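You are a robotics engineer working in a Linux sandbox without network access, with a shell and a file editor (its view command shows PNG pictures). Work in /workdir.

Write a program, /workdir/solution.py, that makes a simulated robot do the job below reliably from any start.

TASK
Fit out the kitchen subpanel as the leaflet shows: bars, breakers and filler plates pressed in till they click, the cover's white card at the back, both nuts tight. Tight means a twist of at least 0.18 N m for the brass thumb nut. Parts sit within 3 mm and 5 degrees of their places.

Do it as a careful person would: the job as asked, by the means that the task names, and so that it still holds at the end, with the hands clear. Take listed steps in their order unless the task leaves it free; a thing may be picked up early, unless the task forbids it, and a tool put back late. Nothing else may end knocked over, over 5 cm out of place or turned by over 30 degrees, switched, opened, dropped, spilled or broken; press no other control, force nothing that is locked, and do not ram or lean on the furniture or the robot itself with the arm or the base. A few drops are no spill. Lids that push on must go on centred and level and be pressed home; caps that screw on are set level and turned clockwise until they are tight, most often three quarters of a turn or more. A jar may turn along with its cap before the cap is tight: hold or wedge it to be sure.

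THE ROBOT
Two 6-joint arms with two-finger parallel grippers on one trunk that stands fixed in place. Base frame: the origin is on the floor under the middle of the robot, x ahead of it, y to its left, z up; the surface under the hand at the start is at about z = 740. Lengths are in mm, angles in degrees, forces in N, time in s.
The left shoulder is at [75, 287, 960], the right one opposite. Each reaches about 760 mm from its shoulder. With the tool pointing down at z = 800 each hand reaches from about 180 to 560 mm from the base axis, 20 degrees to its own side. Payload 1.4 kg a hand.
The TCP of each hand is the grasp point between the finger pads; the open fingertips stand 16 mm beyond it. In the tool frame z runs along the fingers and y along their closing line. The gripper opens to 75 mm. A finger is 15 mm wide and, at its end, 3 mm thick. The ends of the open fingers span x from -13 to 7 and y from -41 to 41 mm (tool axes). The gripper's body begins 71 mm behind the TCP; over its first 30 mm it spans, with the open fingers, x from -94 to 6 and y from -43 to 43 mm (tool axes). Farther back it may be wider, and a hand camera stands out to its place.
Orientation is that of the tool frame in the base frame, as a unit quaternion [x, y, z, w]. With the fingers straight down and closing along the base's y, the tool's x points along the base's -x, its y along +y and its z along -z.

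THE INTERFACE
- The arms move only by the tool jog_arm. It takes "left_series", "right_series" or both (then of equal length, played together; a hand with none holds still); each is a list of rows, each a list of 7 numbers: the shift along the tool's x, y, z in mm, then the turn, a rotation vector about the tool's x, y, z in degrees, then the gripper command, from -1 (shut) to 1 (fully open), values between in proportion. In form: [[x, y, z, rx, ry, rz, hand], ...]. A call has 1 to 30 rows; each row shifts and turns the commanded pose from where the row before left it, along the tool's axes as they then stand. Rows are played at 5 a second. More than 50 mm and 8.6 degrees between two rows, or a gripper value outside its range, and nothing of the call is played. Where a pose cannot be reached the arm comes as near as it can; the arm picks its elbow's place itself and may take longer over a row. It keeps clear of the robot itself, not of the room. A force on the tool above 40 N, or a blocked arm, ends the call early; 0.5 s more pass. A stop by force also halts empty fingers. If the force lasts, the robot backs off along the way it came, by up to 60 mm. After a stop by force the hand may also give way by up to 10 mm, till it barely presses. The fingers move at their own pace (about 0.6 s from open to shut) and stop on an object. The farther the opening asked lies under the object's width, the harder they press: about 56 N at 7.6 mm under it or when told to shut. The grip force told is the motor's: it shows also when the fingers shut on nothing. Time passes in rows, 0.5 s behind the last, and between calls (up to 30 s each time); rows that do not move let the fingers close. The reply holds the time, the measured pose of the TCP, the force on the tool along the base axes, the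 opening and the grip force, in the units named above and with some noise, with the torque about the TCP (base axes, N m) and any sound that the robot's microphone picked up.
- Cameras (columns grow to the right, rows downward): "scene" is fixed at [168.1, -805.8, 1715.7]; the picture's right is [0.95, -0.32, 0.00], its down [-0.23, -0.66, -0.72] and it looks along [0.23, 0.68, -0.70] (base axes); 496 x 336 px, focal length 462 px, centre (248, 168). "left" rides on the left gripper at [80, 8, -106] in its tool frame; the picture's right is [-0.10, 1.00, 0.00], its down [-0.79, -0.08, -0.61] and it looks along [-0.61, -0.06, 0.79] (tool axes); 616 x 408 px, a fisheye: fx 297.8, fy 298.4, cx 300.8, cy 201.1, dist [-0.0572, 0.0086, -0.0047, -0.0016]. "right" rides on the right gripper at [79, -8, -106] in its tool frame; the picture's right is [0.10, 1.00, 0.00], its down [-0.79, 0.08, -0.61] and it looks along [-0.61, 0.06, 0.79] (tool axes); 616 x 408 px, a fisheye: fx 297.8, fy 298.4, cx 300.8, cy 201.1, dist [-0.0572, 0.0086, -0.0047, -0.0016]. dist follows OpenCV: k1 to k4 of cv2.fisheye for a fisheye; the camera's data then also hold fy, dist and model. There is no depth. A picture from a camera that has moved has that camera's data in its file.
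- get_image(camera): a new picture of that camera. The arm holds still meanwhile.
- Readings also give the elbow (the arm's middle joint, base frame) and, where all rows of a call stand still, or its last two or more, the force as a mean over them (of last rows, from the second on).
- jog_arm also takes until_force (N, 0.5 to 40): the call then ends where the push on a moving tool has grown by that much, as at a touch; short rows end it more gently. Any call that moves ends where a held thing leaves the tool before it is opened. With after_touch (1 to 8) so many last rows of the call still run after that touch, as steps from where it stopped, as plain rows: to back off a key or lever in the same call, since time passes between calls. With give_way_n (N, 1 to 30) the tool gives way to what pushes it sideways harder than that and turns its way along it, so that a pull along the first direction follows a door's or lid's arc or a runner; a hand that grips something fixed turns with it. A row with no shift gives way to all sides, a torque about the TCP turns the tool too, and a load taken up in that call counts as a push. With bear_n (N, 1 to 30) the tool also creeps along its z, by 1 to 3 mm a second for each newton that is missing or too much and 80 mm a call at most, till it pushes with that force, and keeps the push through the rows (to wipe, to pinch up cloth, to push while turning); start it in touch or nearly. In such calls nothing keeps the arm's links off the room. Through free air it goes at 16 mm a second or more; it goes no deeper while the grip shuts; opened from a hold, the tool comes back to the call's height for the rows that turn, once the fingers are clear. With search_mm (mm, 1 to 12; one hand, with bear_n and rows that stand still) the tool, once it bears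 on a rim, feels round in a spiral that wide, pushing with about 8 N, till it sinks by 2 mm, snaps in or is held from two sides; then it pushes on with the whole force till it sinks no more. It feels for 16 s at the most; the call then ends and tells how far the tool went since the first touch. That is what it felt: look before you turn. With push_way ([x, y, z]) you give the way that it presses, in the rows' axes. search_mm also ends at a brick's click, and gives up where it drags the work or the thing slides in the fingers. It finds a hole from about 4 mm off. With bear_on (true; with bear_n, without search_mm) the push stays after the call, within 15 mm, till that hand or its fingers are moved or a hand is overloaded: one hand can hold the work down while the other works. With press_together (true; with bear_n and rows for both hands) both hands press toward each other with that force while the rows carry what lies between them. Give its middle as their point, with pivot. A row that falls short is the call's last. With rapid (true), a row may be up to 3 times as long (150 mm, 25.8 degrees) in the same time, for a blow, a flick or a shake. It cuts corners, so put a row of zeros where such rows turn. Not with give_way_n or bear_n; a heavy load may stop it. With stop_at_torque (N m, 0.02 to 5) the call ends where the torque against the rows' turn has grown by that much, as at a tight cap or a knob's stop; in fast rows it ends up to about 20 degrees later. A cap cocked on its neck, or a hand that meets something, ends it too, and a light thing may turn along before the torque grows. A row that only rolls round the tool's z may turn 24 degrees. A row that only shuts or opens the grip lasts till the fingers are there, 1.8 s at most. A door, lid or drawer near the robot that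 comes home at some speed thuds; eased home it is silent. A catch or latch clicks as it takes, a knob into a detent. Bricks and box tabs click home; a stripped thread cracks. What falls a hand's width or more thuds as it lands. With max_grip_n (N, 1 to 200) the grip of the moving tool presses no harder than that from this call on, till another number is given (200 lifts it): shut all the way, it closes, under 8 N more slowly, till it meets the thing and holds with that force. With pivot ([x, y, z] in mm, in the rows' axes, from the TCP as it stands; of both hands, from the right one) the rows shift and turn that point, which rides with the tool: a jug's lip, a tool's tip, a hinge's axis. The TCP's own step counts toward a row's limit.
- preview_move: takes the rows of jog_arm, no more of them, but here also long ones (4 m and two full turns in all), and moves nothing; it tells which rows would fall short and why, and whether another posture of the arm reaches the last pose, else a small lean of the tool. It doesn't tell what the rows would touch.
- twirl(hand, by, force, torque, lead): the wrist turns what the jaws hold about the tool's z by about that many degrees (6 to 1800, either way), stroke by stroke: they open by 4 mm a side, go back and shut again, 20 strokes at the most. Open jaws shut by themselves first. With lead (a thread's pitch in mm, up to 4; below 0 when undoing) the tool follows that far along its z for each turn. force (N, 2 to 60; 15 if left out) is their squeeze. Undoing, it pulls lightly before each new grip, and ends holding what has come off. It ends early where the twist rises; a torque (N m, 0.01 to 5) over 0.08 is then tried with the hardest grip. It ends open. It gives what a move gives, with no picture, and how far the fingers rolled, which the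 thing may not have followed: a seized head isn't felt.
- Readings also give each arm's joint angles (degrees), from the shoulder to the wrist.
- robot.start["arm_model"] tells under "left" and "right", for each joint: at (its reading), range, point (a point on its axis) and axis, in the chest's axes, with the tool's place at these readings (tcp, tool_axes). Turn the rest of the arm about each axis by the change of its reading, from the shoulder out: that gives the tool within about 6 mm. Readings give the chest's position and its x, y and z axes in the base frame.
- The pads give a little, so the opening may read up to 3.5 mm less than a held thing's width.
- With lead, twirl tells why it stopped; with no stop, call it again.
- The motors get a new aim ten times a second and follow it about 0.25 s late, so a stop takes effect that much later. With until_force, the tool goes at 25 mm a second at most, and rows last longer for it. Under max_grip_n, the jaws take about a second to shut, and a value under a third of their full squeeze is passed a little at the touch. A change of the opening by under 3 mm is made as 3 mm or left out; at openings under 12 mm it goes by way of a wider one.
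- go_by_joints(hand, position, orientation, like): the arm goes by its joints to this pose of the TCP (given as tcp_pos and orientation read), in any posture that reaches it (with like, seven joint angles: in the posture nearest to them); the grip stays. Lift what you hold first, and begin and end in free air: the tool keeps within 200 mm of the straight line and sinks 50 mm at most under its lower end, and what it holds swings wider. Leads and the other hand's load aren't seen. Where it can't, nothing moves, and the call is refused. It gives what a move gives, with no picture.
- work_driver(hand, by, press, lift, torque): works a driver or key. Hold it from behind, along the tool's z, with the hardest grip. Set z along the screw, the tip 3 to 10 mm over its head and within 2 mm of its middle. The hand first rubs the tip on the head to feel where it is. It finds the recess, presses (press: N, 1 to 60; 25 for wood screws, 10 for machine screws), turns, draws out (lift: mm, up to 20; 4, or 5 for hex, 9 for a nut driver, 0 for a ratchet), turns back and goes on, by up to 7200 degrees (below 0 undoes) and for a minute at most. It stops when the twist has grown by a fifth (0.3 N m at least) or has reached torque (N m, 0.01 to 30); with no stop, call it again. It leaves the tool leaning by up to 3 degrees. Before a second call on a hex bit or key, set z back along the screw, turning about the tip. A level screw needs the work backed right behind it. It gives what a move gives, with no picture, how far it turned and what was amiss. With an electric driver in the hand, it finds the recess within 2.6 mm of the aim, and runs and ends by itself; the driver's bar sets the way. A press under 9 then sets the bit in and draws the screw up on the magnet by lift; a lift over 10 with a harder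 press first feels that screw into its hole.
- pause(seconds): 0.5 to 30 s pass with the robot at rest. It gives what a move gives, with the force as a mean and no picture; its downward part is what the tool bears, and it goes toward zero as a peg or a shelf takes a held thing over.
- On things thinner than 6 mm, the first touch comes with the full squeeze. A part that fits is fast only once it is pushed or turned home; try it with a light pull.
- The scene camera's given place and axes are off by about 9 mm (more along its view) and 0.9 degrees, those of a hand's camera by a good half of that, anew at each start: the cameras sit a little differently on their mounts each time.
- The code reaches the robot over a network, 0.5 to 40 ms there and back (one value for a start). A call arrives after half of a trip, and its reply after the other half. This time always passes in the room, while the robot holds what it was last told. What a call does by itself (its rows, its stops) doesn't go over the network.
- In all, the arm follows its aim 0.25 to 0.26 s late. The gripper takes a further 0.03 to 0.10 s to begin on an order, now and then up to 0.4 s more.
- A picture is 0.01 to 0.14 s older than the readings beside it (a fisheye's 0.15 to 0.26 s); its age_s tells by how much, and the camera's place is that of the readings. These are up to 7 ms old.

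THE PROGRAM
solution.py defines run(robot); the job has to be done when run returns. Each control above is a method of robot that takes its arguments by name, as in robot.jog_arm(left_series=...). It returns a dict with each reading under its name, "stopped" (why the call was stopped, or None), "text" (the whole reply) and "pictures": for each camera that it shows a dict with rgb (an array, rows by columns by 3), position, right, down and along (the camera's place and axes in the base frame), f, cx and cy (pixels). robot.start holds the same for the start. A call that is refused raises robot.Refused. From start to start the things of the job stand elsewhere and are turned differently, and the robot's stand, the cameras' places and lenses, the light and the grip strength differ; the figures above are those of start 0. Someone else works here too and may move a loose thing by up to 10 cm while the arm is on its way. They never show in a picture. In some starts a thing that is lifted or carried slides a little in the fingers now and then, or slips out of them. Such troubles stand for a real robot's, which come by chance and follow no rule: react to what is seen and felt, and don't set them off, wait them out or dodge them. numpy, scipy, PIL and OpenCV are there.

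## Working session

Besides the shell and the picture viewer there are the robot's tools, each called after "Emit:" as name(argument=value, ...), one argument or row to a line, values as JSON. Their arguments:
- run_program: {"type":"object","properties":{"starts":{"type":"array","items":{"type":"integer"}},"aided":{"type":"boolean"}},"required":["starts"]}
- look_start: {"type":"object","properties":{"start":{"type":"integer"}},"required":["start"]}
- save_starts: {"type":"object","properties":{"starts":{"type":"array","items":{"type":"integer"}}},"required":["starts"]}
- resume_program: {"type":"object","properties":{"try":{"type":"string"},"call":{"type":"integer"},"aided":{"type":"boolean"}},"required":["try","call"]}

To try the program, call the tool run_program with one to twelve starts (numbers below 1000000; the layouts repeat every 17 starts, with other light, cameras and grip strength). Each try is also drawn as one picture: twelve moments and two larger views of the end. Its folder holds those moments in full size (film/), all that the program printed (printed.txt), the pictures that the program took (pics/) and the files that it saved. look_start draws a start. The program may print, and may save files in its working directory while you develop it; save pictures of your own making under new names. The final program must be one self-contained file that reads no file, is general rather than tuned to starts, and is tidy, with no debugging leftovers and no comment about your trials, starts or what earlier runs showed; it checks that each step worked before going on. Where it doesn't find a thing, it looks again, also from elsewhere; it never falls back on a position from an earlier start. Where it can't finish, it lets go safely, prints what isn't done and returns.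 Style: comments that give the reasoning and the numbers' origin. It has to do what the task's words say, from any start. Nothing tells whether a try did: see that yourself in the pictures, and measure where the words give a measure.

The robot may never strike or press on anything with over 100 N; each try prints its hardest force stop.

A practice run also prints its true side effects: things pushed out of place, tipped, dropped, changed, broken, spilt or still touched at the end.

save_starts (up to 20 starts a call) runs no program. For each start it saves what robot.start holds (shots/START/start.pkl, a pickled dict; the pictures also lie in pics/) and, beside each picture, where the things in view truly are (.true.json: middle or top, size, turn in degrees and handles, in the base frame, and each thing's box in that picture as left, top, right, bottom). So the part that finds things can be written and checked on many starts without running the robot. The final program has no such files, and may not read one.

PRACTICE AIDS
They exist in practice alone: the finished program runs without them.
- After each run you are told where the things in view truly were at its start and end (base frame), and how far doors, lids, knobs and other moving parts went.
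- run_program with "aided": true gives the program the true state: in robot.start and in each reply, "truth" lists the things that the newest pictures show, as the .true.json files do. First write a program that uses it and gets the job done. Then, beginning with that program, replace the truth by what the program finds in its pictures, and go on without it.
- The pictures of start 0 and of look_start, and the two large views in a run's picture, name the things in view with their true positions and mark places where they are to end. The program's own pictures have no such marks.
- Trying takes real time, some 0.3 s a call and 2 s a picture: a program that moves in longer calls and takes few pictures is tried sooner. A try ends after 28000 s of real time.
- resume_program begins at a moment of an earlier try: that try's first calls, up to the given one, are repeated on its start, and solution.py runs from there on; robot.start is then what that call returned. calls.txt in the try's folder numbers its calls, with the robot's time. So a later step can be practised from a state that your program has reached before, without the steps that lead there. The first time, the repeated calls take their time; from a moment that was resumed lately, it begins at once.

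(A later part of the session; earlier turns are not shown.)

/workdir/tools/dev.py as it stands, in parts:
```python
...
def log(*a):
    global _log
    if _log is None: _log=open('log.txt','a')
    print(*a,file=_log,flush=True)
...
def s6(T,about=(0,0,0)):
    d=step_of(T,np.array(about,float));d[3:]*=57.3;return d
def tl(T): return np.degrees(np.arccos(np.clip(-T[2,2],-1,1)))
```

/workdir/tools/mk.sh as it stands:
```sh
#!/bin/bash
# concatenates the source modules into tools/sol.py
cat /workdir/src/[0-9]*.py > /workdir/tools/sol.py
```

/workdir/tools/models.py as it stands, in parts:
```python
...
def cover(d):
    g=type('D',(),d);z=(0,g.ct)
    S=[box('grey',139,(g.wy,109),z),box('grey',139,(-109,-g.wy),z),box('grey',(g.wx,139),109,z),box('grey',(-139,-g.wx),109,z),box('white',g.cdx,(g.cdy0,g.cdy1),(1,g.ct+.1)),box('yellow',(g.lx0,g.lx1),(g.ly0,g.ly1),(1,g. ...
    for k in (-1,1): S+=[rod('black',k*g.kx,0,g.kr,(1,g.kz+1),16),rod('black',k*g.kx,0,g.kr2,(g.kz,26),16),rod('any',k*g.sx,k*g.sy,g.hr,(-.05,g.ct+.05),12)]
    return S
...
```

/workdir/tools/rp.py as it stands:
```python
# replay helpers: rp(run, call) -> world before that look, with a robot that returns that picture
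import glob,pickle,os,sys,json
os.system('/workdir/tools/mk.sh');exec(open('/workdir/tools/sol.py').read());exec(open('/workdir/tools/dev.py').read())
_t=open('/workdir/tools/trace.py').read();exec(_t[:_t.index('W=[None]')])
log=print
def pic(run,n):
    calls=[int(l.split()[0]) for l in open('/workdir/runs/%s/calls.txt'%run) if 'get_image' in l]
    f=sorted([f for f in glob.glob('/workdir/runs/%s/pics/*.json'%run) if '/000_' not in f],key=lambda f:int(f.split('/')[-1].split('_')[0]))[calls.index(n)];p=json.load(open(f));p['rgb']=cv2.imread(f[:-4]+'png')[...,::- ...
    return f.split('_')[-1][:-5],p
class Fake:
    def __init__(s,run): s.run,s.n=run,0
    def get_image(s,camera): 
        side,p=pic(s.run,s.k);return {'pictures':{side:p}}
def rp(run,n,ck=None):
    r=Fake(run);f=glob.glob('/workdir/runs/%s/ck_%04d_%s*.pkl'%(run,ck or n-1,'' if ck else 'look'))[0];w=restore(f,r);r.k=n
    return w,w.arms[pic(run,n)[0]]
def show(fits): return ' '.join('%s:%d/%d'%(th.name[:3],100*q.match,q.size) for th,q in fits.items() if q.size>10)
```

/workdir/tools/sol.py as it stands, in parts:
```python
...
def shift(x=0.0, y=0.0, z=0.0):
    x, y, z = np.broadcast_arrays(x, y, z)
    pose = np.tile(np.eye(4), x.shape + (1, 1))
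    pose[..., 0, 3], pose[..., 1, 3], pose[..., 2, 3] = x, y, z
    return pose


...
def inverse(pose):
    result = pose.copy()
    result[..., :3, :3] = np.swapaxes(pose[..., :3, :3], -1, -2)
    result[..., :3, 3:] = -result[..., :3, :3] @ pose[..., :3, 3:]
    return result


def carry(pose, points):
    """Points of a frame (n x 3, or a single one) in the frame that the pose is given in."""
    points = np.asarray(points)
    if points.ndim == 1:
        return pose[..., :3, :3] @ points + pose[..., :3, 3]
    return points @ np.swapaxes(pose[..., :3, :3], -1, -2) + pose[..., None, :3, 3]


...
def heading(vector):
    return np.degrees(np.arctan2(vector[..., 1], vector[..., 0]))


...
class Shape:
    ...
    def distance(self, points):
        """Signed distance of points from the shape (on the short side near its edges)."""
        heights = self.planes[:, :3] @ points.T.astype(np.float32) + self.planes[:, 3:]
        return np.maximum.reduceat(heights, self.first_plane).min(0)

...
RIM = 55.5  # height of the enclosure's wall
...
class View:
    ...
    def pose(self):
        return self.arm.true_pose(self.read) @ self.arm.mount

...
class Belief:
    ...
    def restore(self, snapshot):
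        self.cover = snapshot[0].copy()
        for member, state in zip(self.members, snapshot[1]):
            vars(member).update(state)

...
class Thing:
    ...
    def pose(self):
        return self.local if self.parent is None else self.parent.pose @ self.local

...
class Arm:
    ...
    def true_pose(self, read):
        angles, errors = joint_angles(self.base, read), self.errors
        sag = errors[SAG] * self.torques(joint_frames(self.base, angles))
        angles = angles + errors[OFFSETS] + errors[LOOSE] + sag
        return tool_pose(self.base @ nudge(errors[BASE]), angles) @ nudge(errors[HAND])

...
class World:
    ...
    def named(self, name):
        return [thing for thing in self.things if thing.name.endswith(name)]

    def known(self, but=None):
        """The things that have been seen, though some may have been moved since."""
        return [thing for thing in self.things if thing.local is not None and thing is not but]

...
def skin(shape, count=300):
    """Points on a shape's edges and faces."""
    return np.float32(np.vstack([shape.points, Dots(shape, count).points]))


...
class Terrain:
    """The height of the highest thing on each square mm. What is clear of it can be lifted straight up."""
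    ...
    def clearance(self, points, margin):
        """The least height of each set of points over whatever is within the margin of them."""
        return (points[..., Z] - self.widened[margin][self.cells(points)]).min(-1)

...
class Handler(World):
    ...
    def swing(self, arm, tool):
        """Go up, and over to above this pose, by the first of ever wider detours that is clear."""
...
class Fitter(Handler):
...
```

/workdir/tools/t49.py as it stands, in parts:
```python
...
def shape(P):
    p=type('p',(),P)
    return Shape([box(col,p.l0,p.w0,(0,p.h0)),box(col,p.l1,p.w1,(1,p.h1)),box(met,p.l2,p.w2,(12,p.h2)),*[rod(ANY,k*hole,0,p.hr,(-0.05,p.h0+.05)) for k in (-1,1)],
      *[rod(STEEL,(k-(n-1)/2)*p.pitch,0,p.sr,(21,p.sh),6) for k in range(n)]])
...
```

```bash
cd /workdir/runs/033_start78; sed -n '/INSTALL cover/,$p' log.txt | cut -c1-220 | head -90
```

```text
INSTALL cover [392 t600 c153] 351MB
  plan 0.1s cover [468. 623. 752.] yaw97 tilt0 left fam0 tilt20>20 skew0 FINAL
  take [392 t600 c153]
    look 394 l d0.7/0.2 enc:69/180 
    look 396 l d1.4/0.2 enc:75/121 
    down [ 1.4 -0.3  0.6  0.2  0.2  0.2] [-1. -1.  1.]
    look 401 l d1.4/0.4 cov:79/422 enc:76/135 gro:47/20 hand[0. 0. 0. 0. 0. 0.]
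  took True w20.5/21.2 [-1.4  0.  -0.6  0.  -0.2 -0. ]
  plan 0.0s cover [458. 611. 837.] yaw96 tilt5 left fam-1 tilt18>20 skew0 FINAL
  insert [401 t612 c157] tilt20
    follow cover
    look 404 l d2.3/0.6 cov:81/346 hand[ -6.9  17.7 -31.1 -15.7  13.8  11.1] rel[ 27.3  43.9  32.4 -12.5   6.1  13.7] F[ 7.  6. -7.] TRUE[28.5 44.3 31.5] 12.0/14
    look 406 l d1.1/0.4 cov:78/339 enc:62/15 blu:44/21 hand[-1.2 19.7 -5.5 -5.8  2.7  9.3] rel[-22.1  10.6  25.4  -6.4   6.6   7.2] F[ 0.  1. -2.] TRUE[-21.5  10.7  24.5] 6.0/9
    follow cover
    look 408 l d2.2/0.5 cov:76/334 hand[-0.4  8.9  5.9 -0.6 -2.8  4.4] rel[-23.3   9.7  15.5  -1.4   2.2   5.7] F[-5. -3.  1.] TRUE[-22.8  10.2  14.5] 5.0/3
    look 411 l d2.6/0.5 cov:78/327 hand[-1.4 13.5 -0.4  0.1  0.5  7. ] rel[-22.1   9.5  19.6   0.2   5.3   5.6] F[-13.  -9.   2.] TRUE[-21.9   9.8  19.5] 5.0/5
    follow cover
    look 414 l d2.6/0.7 cov:80/338 bla:15/67 red:8/26 hand[-2.9 16.7  0.8  0.9 -0.1  8.3] rel[-18.1   8.7  18.9  -0.1   4.5   6.4] F[-15. -14.   4.] TRUE[-20.6   7.7  18.5] 7.0/5
    look 417 l d3.2/0.8 cov:84/333 bla:8/50 red:13/24 red:11/19 hand[ -2.8  12.7 -10.5  -1.9   4.8   6.7] rel[-6.2 12.7 20.3 -0.8  5.3  5.1] F[-17. -12.   1.] TRUE[-19.8   6.9  20.5] 7.0/6
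    look 420 l d3.2/0.9 cov:26/286 enc:3/51 bla:6/25 red:5/31 red:18/29 yel:6/24 gro:2/155 hand[  0.4 -13.2  10.2   1.9  -4.8  -6.7] rel[ 20.  -42.   64.1  -1.4  -9.8  -9.5] F[-13. -17.   5.] TRUE[-6.8 -3.8 24.5] 16.0/10
 SETBACK [420 t644 c170] the enclosure isn't where it was
 RECOVER [420 t644 c170] ['enclosure']
    look 423 l d1.0/0.3 cov:13/331 hand[-0.  0. -0.  0.  0.  0.]
    look 425 l d1.4/0.4 cov:19/322 fil:44/90 hand[-0.  0. -0.  0.  0.  0.]
    look 427 l d2.6/0.7 cov:17/341 hand[-0.  0. -0.  0.  0.  0.]
   choose False enclosure [445. 289. 774.] yaw23 tilt0
   choose False enclosure [445. 289. 774.] yaw23 tilt0
   choose False enclosure [445. 289. 774.] yaw23 tilt0
 SURVEY [427 t657 c190]
   choose False enclosure [445. 289. 774.] yaw23 tilt0
   choose True enclosure [460. 305. 776.] yaw21 tilt0
 surveyed [443 t710 c200] [] [(array([-0.5,  0.2,  0.4, -2.9, -0.6, -0.5]), array([ 0.1, -1. ])), (array([-0.2,  0.6, -1.9,  3. , -0.5,  0.8]), array([-0.2, -0.5]))]
  plan 0.0s cover [184. 418. 926.] yaw-180 tilt9 left fam-1 tilt4>6 skew0 FINAL
  insert [443 t710 c200] tilt6
    look 447 l d1.5/0.4 cov:16/302 bla:17/68 red:0/24 red:0/24 hand[-0.  0. -0.  0.  0.  0.] rel[-9.9 27.8 44.6  3.3  2.6  3.9] F[ 1.  0. -2.] TRUE[-45.5  93.5  23.5] 41.0/13
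    look 449 l d0.6/0.2 cov:18/292 bla:14/68 red:1/33 red:0/29 hand[-0.  0. -0.  0.  0.  0.] rel[-8.1  7.  28.5  0.5  1.8  0.9] F[-2.  2. -2.] TRUE[-46.9  84.4  12.5] 43.0/11
    look 451 l d0.1/0.0 cov:19/275 bla:16/76 red:1/45 red:0/43 yel:0/27 hand[-0.  0. -0.  0.  0.  0.] rel[-1.1 -3.6 24.6 -0.6  0.3 -0.3] F[-3.  1. -1.] TRUE[-43.8  81.1   7.5] 46.0/11
    look 453 l d0.1/0.1 cov:16/264 bla:17/73 red:1/44 red:0/39 yel:0/22 hand[-0.  0. -0.  0.  0.  0.] rel[-1.  -4.3 22.6 -0.4  0.2 -0.5] F[-5.  1.  3.] TRUE[-43.8  81.1   6.5] 46.0/11
    look 455 l d1.0/0.2 cov:16/277 bla:16/72 red:1/46 red:0/39 yel:0/23 hand[-0.  0. -0.  0.  0.  0.] rel[-0.7 -4.  22.4 -0.3  0.1 -0.6] F[-5. -1.  6.] TRUE[-43.8  81.1   6.5] 46.0/11
    look 457 l d0.9/0.2 cov:17/260 bla:6/51 red:1/47 red:0/49 yel:0/29 hand[-0.  0. -0.  0.  0.  0.] rel[ 5.3 -2.7 25.  -0.  -1.4 -0.3] F[-4.  0.  7.] TRUE[-39.6  83.8   6.5] 47.0/11
    look 459 l d0.7/0.2 cov:16/276 bla:5/52 red:1/47 red:0/49 yel:0/29 hand[-0.  0. -0.  0.  0.  0.] rel[ 5.2 -2.5 24.9 -0.1 -1.3 -0.3] F[-3. -1.  5.] TRUE[-39.6  83.8   6.5] 47.0/11
    look 461 l d0.8/0.2 cov:20/254 bla:5/51 red:1/47 red:0/49 yel:0/29 hand[-0.  0. -0.  0.  0.  0.] rel[ 5.4 -2.4 24.8 -0.2 -1.3 -0.3] F[-1. -0.  5.] TRUE[-39.6  83.8   6.5] 47.0/11
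    look 463 l d0.3/0.1 cov:16/254 bla:4/53 red:1/47 red:1/50 yel:0/29 hand[-0.  0. -0.  0.  0.  0.] rel[ 5.4 -2.6 24.4 -0.1 -1.  -0.3] F[-3.  1.  4.] TRUE[-39.6  83.8   6.5] 47.0/11
    look 465 l d0.9/0.2 cov:17/261 bla:5/53 red:1/47 red:0/49 yel:0/29 hand[-0.  0. -0.  0.  0.  0.] rel[ 5.1 -2.6 24.9 -0.3 -1.2 -0.3] F[2. 1. 4.] TRUE[-39.6  83.8   6.5] 47.0/11
    look 467 l d0.5/0.1 cov:16/270 bla:5/54 red:1/47 red:1/50 yel:0/29 hand[-0.  0. -0.  0.  0.  0.] rel[ 5.3 -2.6 24.7 -0.5 -1.  -0.3] F[-1.  1.  4.] TRUE[-38.7  83.4   5.5] 47.0/11
    look 469 l d0.6/0.1 cov:17/258 bla:6/53 red:1/46 red:1/48 yel:0/28 hand[-0.  0. -0.  0.  0.  0.] rel[ 5.1 -2.3 24.8 -0.7 -1.1 -0.2] F[1. 1. 5.] TRUE[-39.6  83.8   5.5] 47.0/11
    look 471 l d1.3/0.3 cov:17/245 bla:5/53 red:1/47 red:0/49 yel:0/28 hand[-0.  0. -0.  0.  0.  0.] rel[ 4.9 -1.6 24.7 -0.3 -1.   0.3] F[1. 2. 5.] TRUE[-39.6  83.8   5.5] 48.0/11
    look 473 l d0.5/0.1 cov:16/268 bla:5/53 red:1/47 red:0/48 yel:0/29 hand[-0.  0. -0.  0.  0.  0.] rel[ 4.7 -1.5 25.1 -0.2 -1.2  0.3] F[3. 2. 3.] TRUE[-40.5  84.1   5.5] 47.0/11
    look 475 l d3.1/0.6 cov:15/240 bla:12/45 red:2/33 red:0/39 yel:0/22 hand[-0.  0. -0.  0.  0.  0.] rel[ 2.6 -4.5 16.9  0.1 -2.4 -0.4] F[-5. -2. 23.] TRUE[-40.   82.8  21.5] 46.0/13
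    look 480 l d0.9/0.2 cov:19/300 bla:16/69 red:1/36 red:0/37 yel:0/20 hand[-0.  0. -0.  0.  0.  0.] rel[-3.4  0.  27.9 -0.6  1.   0.6] F[-1.  0. -3.] TRUE[-47.6  82.5  10.5] 46.0/11
    look 482 l d0.7/0.2 cov:18/261 bla:19/73 red:1/47 red:0/42 yel:0/24 hand[-0.  0. -0.  0.  0.  0.] rel[ 0.4 -0.6 25.8 -0.1  0.1  0.1] F[-1. -0. -2.] TRUE[-43.1  83.    7.5] 46.0/11
    look 484 l d0.5/0.1 cov:19/282 bla:19/72 red:1/45 red:0/42 yel:0/22 hand[-0.  0. -0.  0.  0.  0.] rel[ 1.6  0.6 25.3 -0.  -0.8  0.1] F[-2. -1. -1.] TRUE[-41.8  83.5   6.5] 46.0/11
    look 486 l d0.6/0.1 cov:17/261 bla:18/72 red:1/45 red:0/41 yel:0/22 hand[-0.  0. -0.  0.  0.  0.] rel[ 1.8  0.7 25.1 -0.1 -0.9  0.2] F[-2. -0. -1.] TRUE[-41.8  83.5   6.5] 46.0/11
    look 488 l d0.2/0.0 cov:16/265 bla:21/70 red:1/46 red:0/42 yel:0/20 hand[-0.  0. -0.  0.  0.  0.] rel[ 2.8  1.1 24.1  0.2 -0.7  0.4] F[-3.  0.  2.] TRUE[-40.5  84.1   5.5] 46.0/11
    look 490 l d0.1/0.0 cov:17/269 bla:22/66 red:1/46 red:0/42 yel:0/20 hand[-0.  0. -0.  0.  0.  0.] rel[ 2.9  1.1 24.   0.2 -0.7  0.4] F[-2.  0.  3.] TRUE[-40.5  84.1   5.5] 46.0/11
    look 492 l d0.2/0.1 cov:17/270 bla:19/71 red:1/45 red:0/43 yel:0/21 hand[-0.  0. -0.  0.  0.  0.] rel[ 2.8  0.6 23.7  0.3 -0.7  0.3] F[-2. -1.  5.] TRUE[-40.5  84.1   6.5] 46.0/11
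    look 494 l d0.2/0.1 cov:17/278 bla:11/57 red:1/46 red:0/42 yel:0/20 hand[-0.  0. -0.  0.  0.  0.] rel[ 3.   0.9 23.4  0.2 -0.6  0.3] F[-2. -1.  7.] TRUE[-40.5  84.1   5.5] 46.0/11
    look 496 l d0.3/0.1 cov:17/274 bla:11/55 red:1/45 red:0/42 yel:0/21 hand[-0.  0. -0.  0.  0.  0.] rel[ 2.9  0.8 23.6 -0.1 -0.8  0.3] F[-1. -1.  8.] TRUE[-40.5  84.1   5.5] 46.0/11
    look 498 l d0.1/0.0 cov:18/281 bla:20/69 red:1/46 red:0/43 yel:0/20 hand[-0.  0. -0.  0.  0.  0.] rel[ 2.8  1.1 23.5 -0.1 -0.8  0.3] F[-2. -1.  8.] TRUE[-40.5  84.1   5.5] 46.0/11
    look 500 l d0.9/0.2 cov:19/273 bla:11/58 red:1/47 red:0/44 yel:0/22 hand[-0.  0. -0.  0.  0.  0.] rel[ 2.9  0.1 23.4  0.1 -0.6  0.1] F[-3.  0. 10.] TRUE[-40.5  84.1   5.5] 46.0/11
    look 502 l d0.7/0.0 cov:17/266 bla:12/56 red:1/47 red:0/43 yel:0/23 hand[-0.  0. -0.  0.  0.  0.] rel[ 2.9  0.1 23.4  0.1 -0.8  0.1] F[-4.  1. 11.] TRUE[-40.5  84.1   6.5] 46.0/11
    look 504 l d3.4/0.6 cov:21/281 bla:15/40 red:1/30 red:0/35 yel:0/17 hand[-0.  0. -0.  0.  0.  0.] rel[ 0.6 -3.4 15.1  1.2 -1.7 -1.1] F[-10.  -1.  30.] TRUE[-39.   82.5  19.5] 44.0/12
    look 509 l d0.7/0.2 cov:16/292 bla:16/74 red:1/39 red:0/38 yel:0/22 hand[-0.  0. -0.  0.  0.  0.] rel[-2.2  1.3 27.8 -0.1  0.9  0.4] F[-1. -0. -2.] TRUE[-44.4  82.4  10.5] 45.0/11
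    look 511 l d0.4/0.2 cov:16/272 bla:18/75 red:1/49 red:0/43 yel:0/18 hand[-0.  0. -0.  0.  0.  0.] rel[ 1.2  3.8 25.4  0.2 -0.1  0.9] F[-2. -0. -1.] TRUE[-41.5  84.5   7.5] 45.0/11
    look 513 l d0.3/0.2 cov:16/269 bla:20/75 red:1/48 red:0/44 yel:0/19 hand[-0.  0. -0.  0.  0.  0.] rel[ 2.7  3.3 24.8  0.3 -0.6  1.1] F[-3.  0.  0.] TRUE[-40.5  84.1   6.5] 46.0/11
    look 515 l d0.5/0.1 cov:18/271 bla:20/74 red:1/48 red:0/44 yel:0/20 hand[-0.  0. -0.  0.  0.  0.] rel[ 2.7  2.6 24.4  0.3 -0.6  0.8] F[-4. -0.  0.] TRUE[-40.2  85.1   5.5] 46.0/11
    look 517 l d0.5/0.1 cov:18/259 bla:20/73 red:1/47 red:0/44 yel:0/20 hand[-0.  0. -0.  0.  0.  0.] rel[ 3.   1.4 23.7  0.5 -0.5  0.2] F[-2. -1.  4.] TRUE[-40.2  85.1   5.5] 46.0/11
    look 519 l d0.1/0.0 cov:19/266 bla:12/61 red:1/47 red:0/45 yel:0/20 hand[-0.  0. -0.  0.  0.  0.] rel[ 3.   1.5 23.   0.4 -0.5  0.1] F[-3. -0.  7.] TRUE[-40.2  85.1   5.5] 46.0/11
    look 521 l d0.3/0.1 cov:20/257 bla:12/56 red:1/45 red:0/43 yel:0/20 hand[-0.  0. -0.  0.  0.  0.] rel[ 3.   0.9 23.   0.5 -0.5  0.2] F[-4.  1.  7.] TRUE[-40.2  85.1   5.5] 46.0/11
    look 523 l d0.4/0.2 cov:19/257 bla:12/56 red:1/46 red:0/43 yel:0/19 hand[-0.  0. -0.  0.  0.  0.] rel[ 3.   0.9 22.9  0.6 -0.6  0.2] F[-3.  1. 10.] TRUE[-40.2  85.1   5.5] 46.0/11
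    look 525 l d0.5/0.1 cov:16/265 bla:13/56 red:1/46 red:0/44 yel:0/19 hand[-0.  0. -0.  0.  0.  0.] rel[ 3.2  0.9 23.   0.6 -0.6  0.2] F[-5. -0. 10.] TRUE[-40.2  85.1   5.5] 46.0/11
    look 527 l d0.2/0.1 cov:20/267 bla:12/57 red:1/45 red:0/44 yel:0/20 hand[-0.  0. -0.  0.  0.  0.] rel[ 3.3  1.  22.8  0.6 -0.6  0. ] F[-5.  0. 13.] TRUE[-40.2  85.1   5.5] 46.0/11
    look 529 l d0.1/0.0 cov:19/269 bla:12/58 red:1/45 red:0/44 yel:0/20 hand[-0.  0. -0.  0.  0.  0.] rel[ 3.4  0.9 22.7  0.6 -0.6  0. ] F[-7.  2. 14.] TRUE[-40.2  85.1   5.5] 46.0/11
    look 531 l d0.3/0.1 cov:17/264 bla:7/52 red:1/45 red:0/44 yel:0/20 hand[-0.  0. -0.  0.  0.  0.] rel[ 3.5  0.4 22.6  0.5 -0.7 -0. ] F[-6.  1. 16.] TRUE[-39.3  84.7   6.5] 46.0/11
    look 533 l d3.4/0.6 cov:15/329 bla:12/45 red:2/46 red:0/44 yel:0/26 hand[-0.  0. -0.  0.  0.  0.] rel[ 6.2 -6.1 15.   0.5 -2.2 -0.4] F[-13.  -3.  34.] TRUE[-37.2  81.8  22.5] 47.0/13
    look 538 l d1.0/0.3 cov:16/308 bla:13/85 red:2/40 red:0/42 yel:0/24 hand[-0.  0. -0.  0.  0.  0.] rel[-3.6 -3.5 26.7 -1.3  1.1 -0.1] F[-0. -0. -3.] TRUE[-46.8  79.    9.5] 45.0/12
    look 540 l d0.3/0.1 cov:17/288 bla:19/68 red:1/34 red:0/38 yel:0/18 hand[-0.  0. -0.  0.  0.  0.] rel[-0.6  1.5 23.9 -0.4 -0.3  0.5] F[-0. -0. -2.] TRUE[-43.7  84.3   6.5] 46.0/11
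    look 542 l d0.6/0.1 cov:19/279 bla:22/74 red:1/46 red:0/41 yel:0/18 hand[-0.  0. -0.  0.  0.  0.] rel[ 1.5  1.7 24.1  0.  -0.6  0.3] F[-2. -0. -1.] TRUE[-41.5  84.5   6.5] 46.0/11
    look 544 l d0.4/0.2 cov:20/268 bla:19/70 red:1/40 red:0/39 yel:0/18 hand[-0.  0. -0.  0.  0.  0.] rel[ 1.2  1.4 23.9 -0.  -0.7  0.5] F[-1.  1.  1.] TRUE[-41.5  84.5   6.5] 46.0/11
    look 546 l d0.5/0.2 cov:18/269 bla:19/73 red:1/49 red:0/41 yel:0/19 hand[-0.  0. -0.  0.  0.  0.] rel[ 1.7  1.8 23.5  0.3 -0.7  0.1] F[-2. -0.  4.] TRUE[-41.5  84.5   6.5] 46.0/10
    look 548 l d0.9/0.2 cov:18/259 bla:19/73 red:1/45 red:0/40 yel:0/17 hand[-0.  0. -0.  0.  0.  0.] rel[ 1.5  1.5 23.8  0.2 -0.9  0. ] F[-1.  0.  3.] TRUE[-41.5  84.5   6.5] 46.0/10
    look 550 l d0.4/0.0 cov:17/270 bla:19/69 red:1/43 red:0/40 yel:0/18 hand[-0.  0. -0.  0.  0.  0.] rel[ 1.5  1.4 23.8  0.2 -0.8  0.1] F[-1. -0.  5.] TRUE[-41.5  84.5   6.5] 46.0/10
    look 552 l d0.2/0.1 cov:20/266 bla:19/75 red:1/48 red:0/41 yel:0/20 hand[-0.  0. -0.  0.  0.  0.] rel[ 1.6  1.7 23.   0.3 -0.6  0.1] F[-3.  0.  6.] TRUE[-41.5  84.5   6.5] 46.0/10
    look 554 l d0.4/0.1 cov:16/279 bla:18/71 red:1/43 red:0/40 yel:0/18 hand[-0.  0. -0.  0.  0.  0.] rel[ 1.5  1.4 23.6 -0.  -0.9  0.1] F[-2.  0.  8.] TRUE[-41.5  84.5   6.5] 46.0/11
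    look 556 l d0.2/0.0 cov:18/275 bla:18/74 red:1/47 red:0/41 yel:0/18 hand[-0.  0. -0.  0.  0.  0.] rel[ 1.6  1.8 23.4  0.1 -0.8  0.3] F[-4.  1.  8.] TRUE[-41.5  84.5   6.5] 46.0/11
    look 558 l d0.2/0.1 cov:17/274 bla:19/74 red:2/48 red:0/42 yel:0/19 hand[-0.  0. -0.  0.  0.  0.] rel[ 1.8  1.6 23.3  0.1 -0.9  0.1] F[-2. -0. 11.] TRUE[-41.5  84.5   6.5] 46.0/11
    look 560 l d0.5/0.2 cov:18/285 bla:19/73 red:1/48 red:0/41 yel:0/19 hand[-0.  0. -0.  0.  0.  0.] rel[ 1.7  1.5 22.3  0.4 -0.4  0.3] F[-3.  1. 10.] TRUE[-41.1  85.4   6.5] 46.0/10
    look 562 l d3.3/0.6 cov:16/253 bla:21/53 red:2/30 red:0/33 hand[-0.  0. -0.  0.  0.  0.] rel[-0.5 -0.9 15.5  0.8 -2.1  0.4] F[-11.  -1.  30.] TRUE[-43.3  85.2  20.5] 46.0/12
    look 567 l d1.4/0.3 cov:15/298 bla:16/69 red:1/36 red:0/37 yel:0/21 hand[-0.  0. -0.  0.  0.  0.] rel[-3.   0.8 28.  -1.   0.9  0.3] F[-2.  1. -3.] TRUE[-45.7  81.8   9.5] 45.0/12
    look 569 l d0.4/0.1 cov:18/275 bla:19/75 red:1/48 red:0/42 yel:0/19 hand[-0.  0. -0.  0.  0.  0.] rel[ 1.4  2.3 24.7  0.2  0.1  0.2] F[-2.  0. -2.] TRUE[-41.5  84.5   7.5] 45.0/11
```

View /workdir/runs/033_start78/film.png

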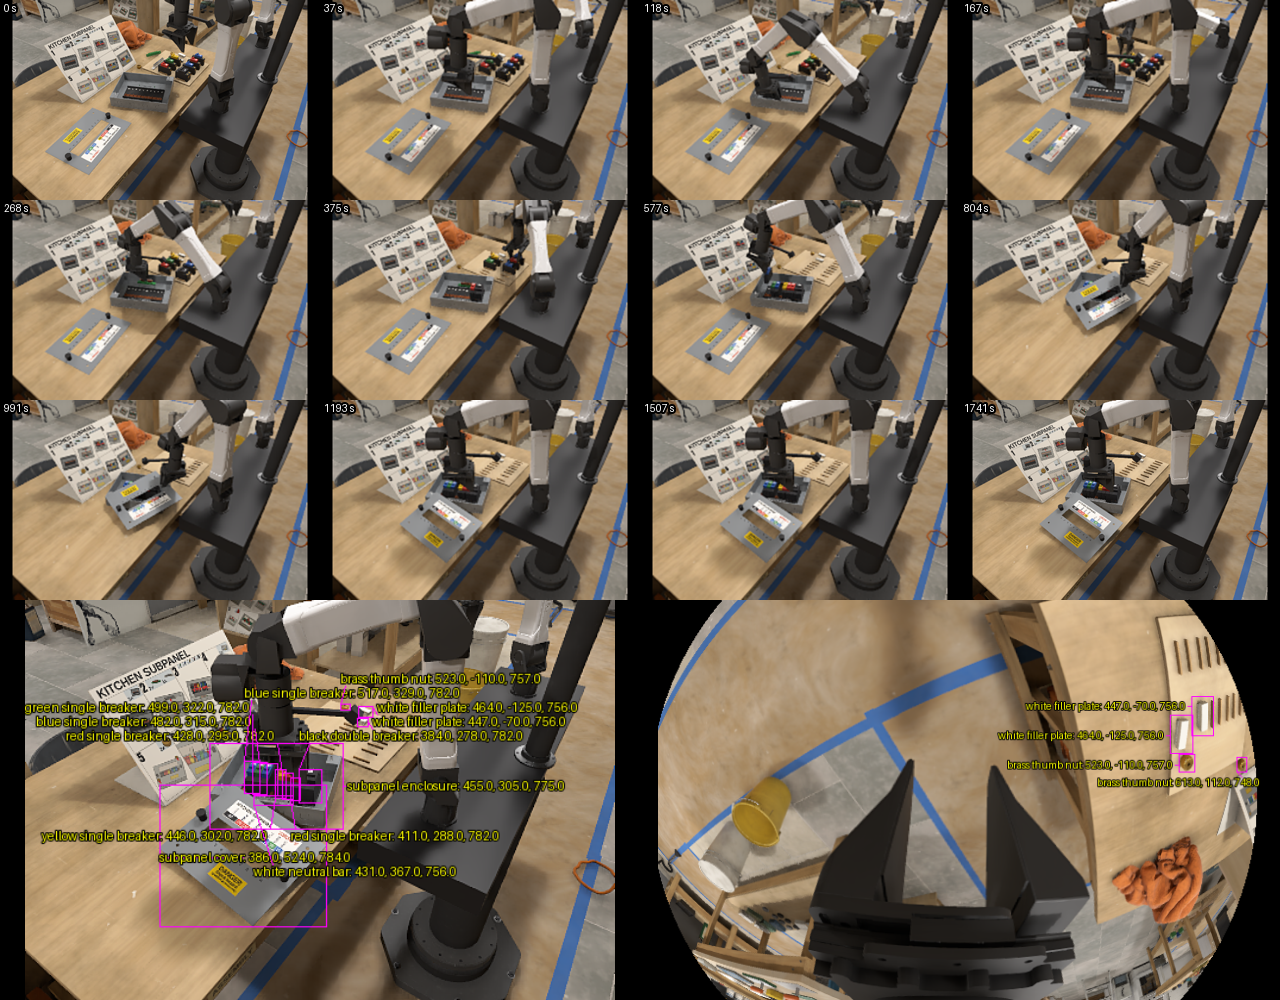

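```bash
cd /workdir/runs/033_start78; python3 -c "
import cv2,numpy as np
I=[cv2.imread('o%04d.jpg'%n) for n in (401,404,406,411,417,420)]
cv2.imwrite('/workdir/v/a.png',np.vstack([np.hstack(I[k:k+2]) for k in (0,2,4)]))"; sed -n '398,407p' calls.txt | cut -c1-200; ls film
```

```text
398 609.2 s jog_arm
399 610.2 s jog_arm
400 612.1 s jog_arm
401 612.2 s get_image
402 615.5 s jog_arm
403 620.3 s jog_arm
404 620.4 s get_image
405 623.9 s jog_arm
406 623.9 s get_image
407 627.1 s jog_arm
00_0s.png
01_37s.png
02_118s.png
03_167s.png
04_268s.png
05_375s.png
06_577s.png
07_804s.png
08_991s.png
09_1193s.png
10_1507s.png
11_1741s.png
```

View /workdir/v/a.png

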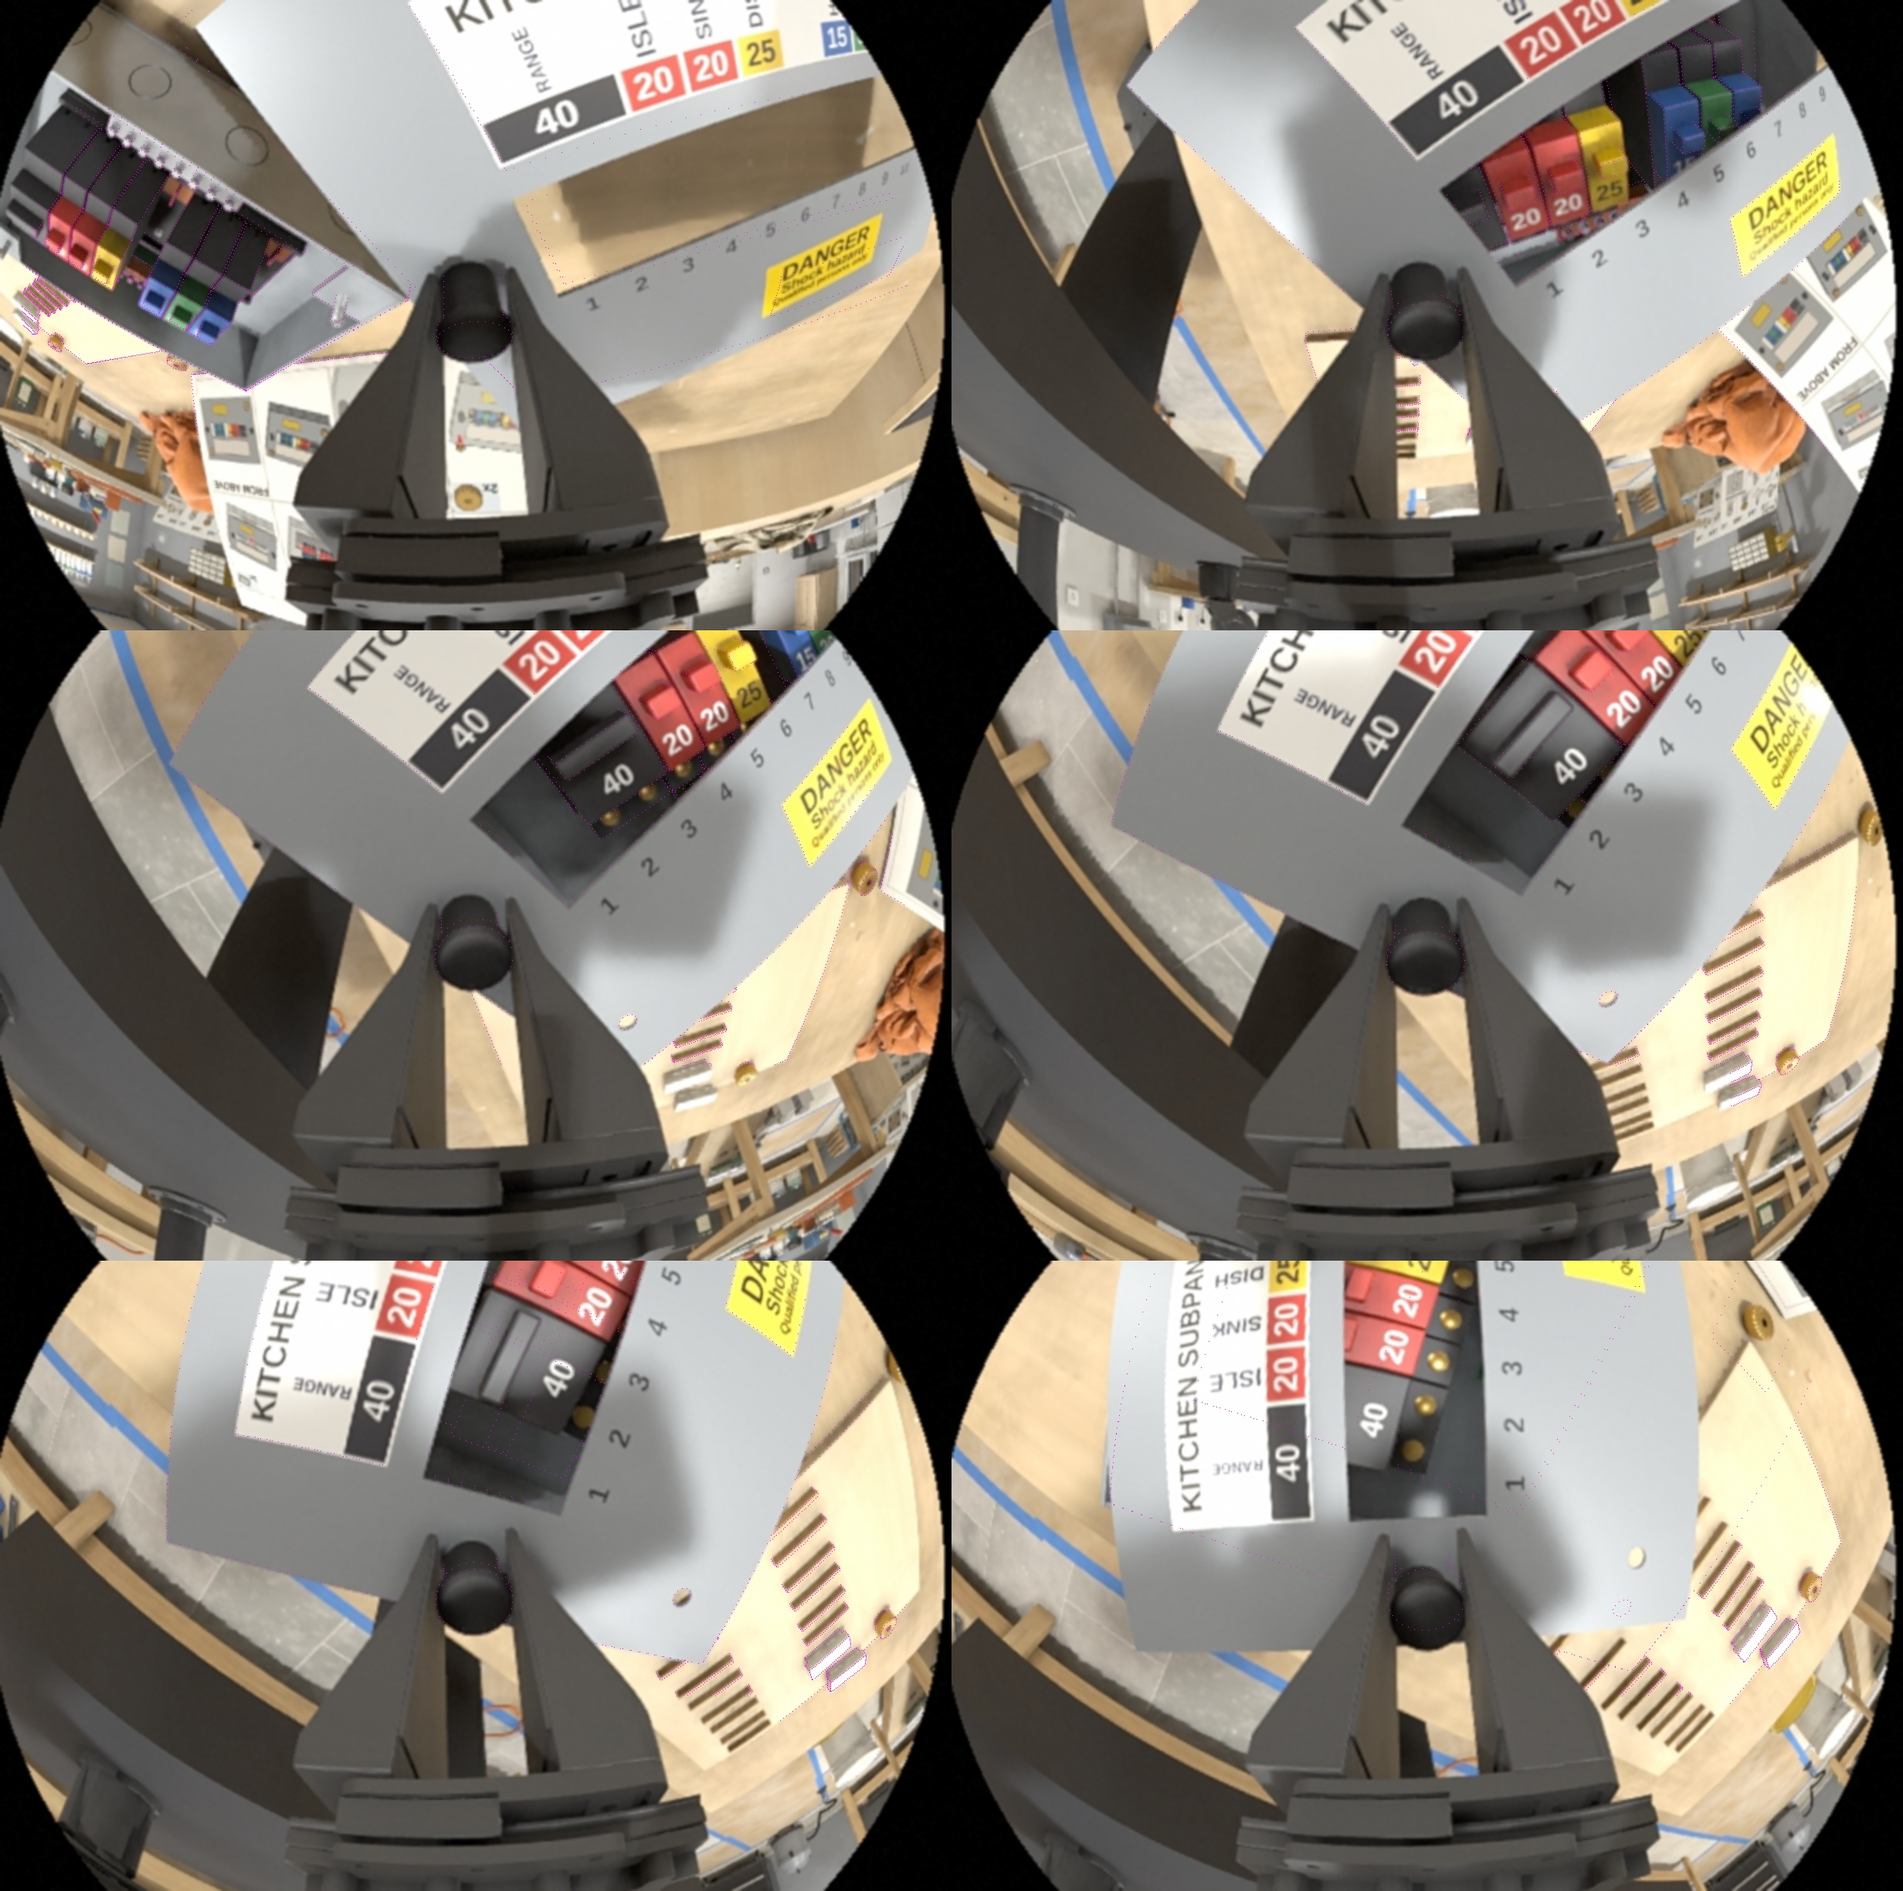

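```bash
cd /workdir/runs; python3 - <<'E'
import re,glob
for d in sorted(glob.glob('0[23][0-9]_start*/log.txt')):
    if int(d[:3])<29: continue
    L=open(d).read().split('\n')
    I=[i for i,l in enumerate(L) if l.startswith('INSTALL cover')]
    if not I: continue
    i=I[0];j=next((k for k in range(i+1,len(L)) if L[k].startswith('INSTALL')),len(L))
    pl=[l for l in L[i:j] if l.startswith('  plan')]
    k=next((k for k in range(i,j) if L[k].startswith('  insert')),None)
    if k is None: print(d,'no insert');continue
    looks=[l for l in L[k:j] if l.startswith('    look') and 'hand' in l]
    m=re.search(r'hand\[([^\]]*)\].*F\[([^\]]*)\]',looks[0])
    held=[l for l in L[i:k] if l.startswith('  plan')][-1]
    print(d[:11],'plans',len(pl),'looks',len(looks),re.sub(r' +',' ',held[held.index('yaw'):-6]),'|',re.sub(r' +',' ',m.group(1)),'|',re.sub(r' +',' ',m.group(2)))
E
```

```text
029_start10 plans 2 looks 23 yaw94 tilt8 left fam-1 tilt26>27 skew0 | -0.2 -0.5 -0.6 -0.2 0.2 0.1 |  0. 1. -3.
029_start11 plans 2 looks 7 yaw-4 tilt9 left fam-1 tilt9>10 skew0 | -0.1 -0.1 -0.2 -0. 0.1 0.  | -0. 1. -4.
029_start12 plans 2 looks 6 yaw168 tilt3 left fam-1 tilt3>0 skew0 |  0.3 0.1 -2.5 0.2 -1.1 -0.1 |  2. -0. -4.
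029_start15 plans 2 looks 7 yaw36 tilt9 left fam-1 tilt11>11 skew0 |  0.1 -0.1 -0.2 0. 0. -0.  |  1. 0. -5.
029_start16 plans 4 looks 11 yaw50 tilt10 left fam-1 tilt10>10 skew0 | -0. 0. -0.1 -0. 0.1 -0.  | -1. 0. -3.
029_start9/ plans 2 looks 6 yaw-75 tilt11 left fam-1 tilt9>5 skew0 | -0. 0.1 -1.1 1.1 0.5 0.  | -0. -1. -4.
030_start17 plans 4 looks 7 yaw-171 tilt11 left fam-1 tilt12>13 skew0 |  0. -0.1 -0.1 -0.1 -0.1 0.  |  1. -1. -4.
030_start20 plans 4 looks 6 yaw-154 tilt5 left fam-1 tilt5>0 skew0 |  0.1 -0. -0.3 0. -0.1 -0.  | -1. 0. -4.
030_start23 plans 2 looks 6 yaw-79 tilt6 left fam-1 tilt2>3 skew0 | -0.2 -0.1 -0.5 -0.1 -0.2 0.  | -1. 1. -4.
030_start25 plans 4 looks 5 yaw-139 tilt9 left fam-1 tilt10>11 skew0 | -0.3 0.3 -0.1 -0. -0.1 -0.1 |  2. -1. -4.
030_start31 plans 4 looks 12 yaw115 tilt6 left fam-1 tilt8>9 skew0 |  0.1 -0.1 -0.3 -0.1 -0.1 0.1 | -0. 1. -5.
032_start51 plans 4 looks 7 yaw-157 tilt10 left fam-1 tilt10>12 skew0 |  0.3 0.4 -0.6 -0.2 -0.2 0.  | -1. 2. -4.
032_start53 plans 2 looks 10 yaw75 tilt1 left fam-1 tilt1>0 skew0 |  0. -0. -0.8 0.2 -0.4 -0.  |  1. -1. -4.
032_start54 plans 2 looks 10 yaw95 tilt6 left fam-1 tilt8>13 skew0 | -0.1 0.3 -0.8 0.5 -0.4 -0.1 |  1. 0. -3.
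032_start56 plans 2 looks 6 yaw-177 tilt7 left fam-1 tilt5>2 skew0 |  0.4 0.8 -9.2 1. -3.3 -0.  | -2. 1. -5.
032_start58 plans 2 looks 24 yaw-31 tilt7 left fam-1 tilt9>9 skew0 | -0. -0. -0.3 0. 0.2 0.  |  2. 0. -4.
032_start59 plans 6 looks 6 yaw-54 tilt6 left fam-1 tilt8>11 skew0 | -0.1 -0.3 -0.3 -0.1 0. 0.  |  1. 0. -5.
032_start62 plans 2 looks 11 yaw-4 tilt9 left fam-1 tilt9>10 skew0 | -0.1 0.5 -0.3 -0. 0.1 0.  | -0. -0. -5.
032_start63 plans 2 looks 6 yaw168 tilt3 left fam-1 tilt3>0 skew0 |  0.5 0.6 -8.1 0.1 -3.6 -0.2 |  2. 1. -4.
032_start64 plans 6 looks 7 yaw-104 tilt9 left fam-1 tilt10>9 skew0 |  0. 0.1 -0.1 0. -0. 0.  | -1. 0. -4.
033_start69 plans 2 looks 7 yaw-19 tilt2 left fam-1 tilt1>1 skew0 |  0.2 0.1 -0.8 -0. -0.3 -0.  |  2. -0. -4.
033_start72 plans 2 looks 6 yaw11 tilt13 left fam-1 tilt12>13 skew0 | -0.8 0.8 -0.4 -0.1 0.1 0.3 |  1. -1. -4.
033_start74 plans 2 looks 6 yaw-80 tilt6 left fam-1 tilt3>4 skew0 |  0.2 -0.2 -0.3 -0. -0.2 -0.  |  0. 0. -4.
033_start76 plans 4 looks 10 yaw-68 tilt5 left fam-1 tilt18>18 skew0 | -0.6 0.1 -0.2 0. 0.1 -0.  |  1. 0. -4.
033_start77 plans 2 looks 7 yaw-74 tilt11 left fam-1 tilt9>5 skew0 | -0.2 0.1 -1.3 1.2 0.5 -0.  | -1. 0. -4.
033_start78 plans 4 looks 90 yaw96 tilt5 left fam-1 tilt18>20 skew0 |  -6.9 17.7 -31.1 -15.7 13.8 11.1 |  7. 6. -7.
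033_start81 plans 4 looks 6 yaw42 tilt9 left fam-1 tilt21>21 skew0 | -0. -0.1 -0.5 0. 0.3 -0.1 |  0. 0. -4.
033_start82 plans 4 looks 6 yaw4 tilt4 left fam-1 tilt9>10 skew0 |  0. -0.6 -0.5 0.1 -0. -0.  |  2. 1. -4.
033_start83 plans 2 looks 6 yaw36 tilt9 left fam-1 tilt10>11 skew0 | -0.2 -0.2 0.2 0.1 -0. 0.1 |  1. 0. -4.
033_start84 plans 4 looks 15 yaw-100 tilt5 left fam-1 tilt8>11 skew0 | -0.3 -0.2 -0.2 -0.1 0.2 -0.1 |  2. -1. -4.
```

```bash
cd /workdir/tools; cat > t68.py <<'E'
exec(open('rp.py').read())
run='033_start78'
w=restore(glob.glob('/workdir/runs/%s/ck_0401_held.pkl'%run)[0],Fake(run));arm=w.arms['left'];f=Fitter.over
place=shift(z=RIM);tool=f(w,arm,place,34)
print('grasp',s6(inverse(arm.held.local)), 'lost',[t.name for t in w.lost]);print('leaflet',w.named('leaflet')[0].pose.round(1))
P=[]
arm.play=lambda path,*a,**k:P.append(path)
w.swing(arm,tool)
T=Terrain(w.known(w.cover))
for path in P:
  print()
  for r in path:
    p=arm.true_pose(r);c=p@arm.held.local;pts=carry(c,skin(w.cover.shape));lf=w.named('leaflet')[0]
    print(p[:3,3].round(),'lean%.0f'%tl(p),'cover',carry(c,w.cover.shape.middle).round(),'yaw%.0f tilt%.0f low%.0f'%(heading(c[:3,0]),180-tl(c),pts[:,2].min()),'clear %.0f'%T.clearance(pts,T.WIDE),'leaflet %.0f'%lf.shape.distance(carry(inverse(lf.pose),pts)).min())
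E
python3 t68.py
```

```text
grasp [-118.7    3.7   20.7  136.8   95.8  -23.9] lost []
leaflet [[  1.   -0.    0.  654.1]
 [  0.    1.    0.  292.5]
 [ -0.   -0.    1.  745.1]
 [  0.    0.    0.    1. ]]

[467. 494. 868.] lean18 cover [458. 611. 853.] yaw96 tilt5 low825 clear 85 leaflet 88
[467. 494. 893.] lean18 cover [458. 611. 878.] yaw96 tilt5 low850 clear 110 leaflet 111
[467. 494. 893.] lean18 cover [458. 611. 878.] yaw96 tilt5 low850 clear 110 leaflet 111
[467. 494. 893.] lean18 cover [458. 611. 878.] yaw96 tilt5 low850 clear 110 leaflet 111

[466. 476. 856.] lean18 cover [465. 594. 841.] yaw92 tilt5 low814 clear 74 leaflet 80
[464. 458. 859.] lean18 cover [472. 576. 844.] yaw88 tilt4 low818 clear 41 leaflet 78
[461. 440. 862.] lean18 cover [478. 557. 848.] yaw83 tilt4 low822 clear 29 leaflet 80
[456. 423. 865.] lean18 cover [482. 538. 851.] yaw79 tilt4 low826 clear 33 leaflet 83
[451. 406. 867.] lean18 cover [486. 519. 854.] yaw75 tilt4 low830 clear 32 leaflet 75
[446. 389. 869.] lean19 cover [488. 499. 856.] yaw70 tilt3 low833 clear 34 leaflet 64
[439. 373. 871.] lean19 cover [490. 480. 859.] yaw66 tilt3 low836 clear 32 leaflet 53
[431. 357. 872.] lean19 cover [490. 460. 861.] yaw62 tilt3 low839 clear 33 leaflet 46
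[423. 342. 874.] lean19 cover [490. 440. 862.] yaw57 tilt3 low841 clear 34 leaflet 44
[414. 328. 875.] lean19 cover [488. 420. 863.] yaw53 tilt2 low843 clear 36 leaflet 43
[404. 314. 875.] lean19 cover [485. 401. 864.] yaw49 tilt2 low845 clear 36 leaflet 44
[394. 300. 875.] lean19 cover [481. 381. 865.] yaw45 tilt2 low847 clear 36 leaflet 47
[383. 288. 875.] lean19 cover [476. 362. 865.] yaw40 tilt1 low848 clear 37 leaflet 51
[372. 276. 875.] lean19 cover [470. 343. 865.] yaw36 tilt1 low849 clear 36 leaflet 57
[360. 265. 874.] lean19 cover [463. 324. 865.] yaw32 tilt1 low850 clear 36 leaflet 65
[347. 255. 873.] lean20 cover [454. 306. 864.] yaw27 tilt0 low850 clear 36 leaflet 74
[335. 245. 871.] lean20 cover [445. 289. 863.] yaw23 tilt0 low850 clear 36 leaflet 85
[335. 245. 871.] lean20 cover [445. 289. 863.] yaw23 tilt0 low850 clear 36 leaflet 85
[335. 245. 871.] lean20 cover [445. 289. 863.] yaw23 tilt0 low850 clear 36 leaflet 85
[335. 245. 871.] lean20 cover [445. 289. 863.] yaw23 tilt0 low850 clear 36 leaflet 85
[335. 245. 871.] lean20 cover [445. 289. 863.] yaw23 tilt0 low850 clear 36 leaflet 85
```

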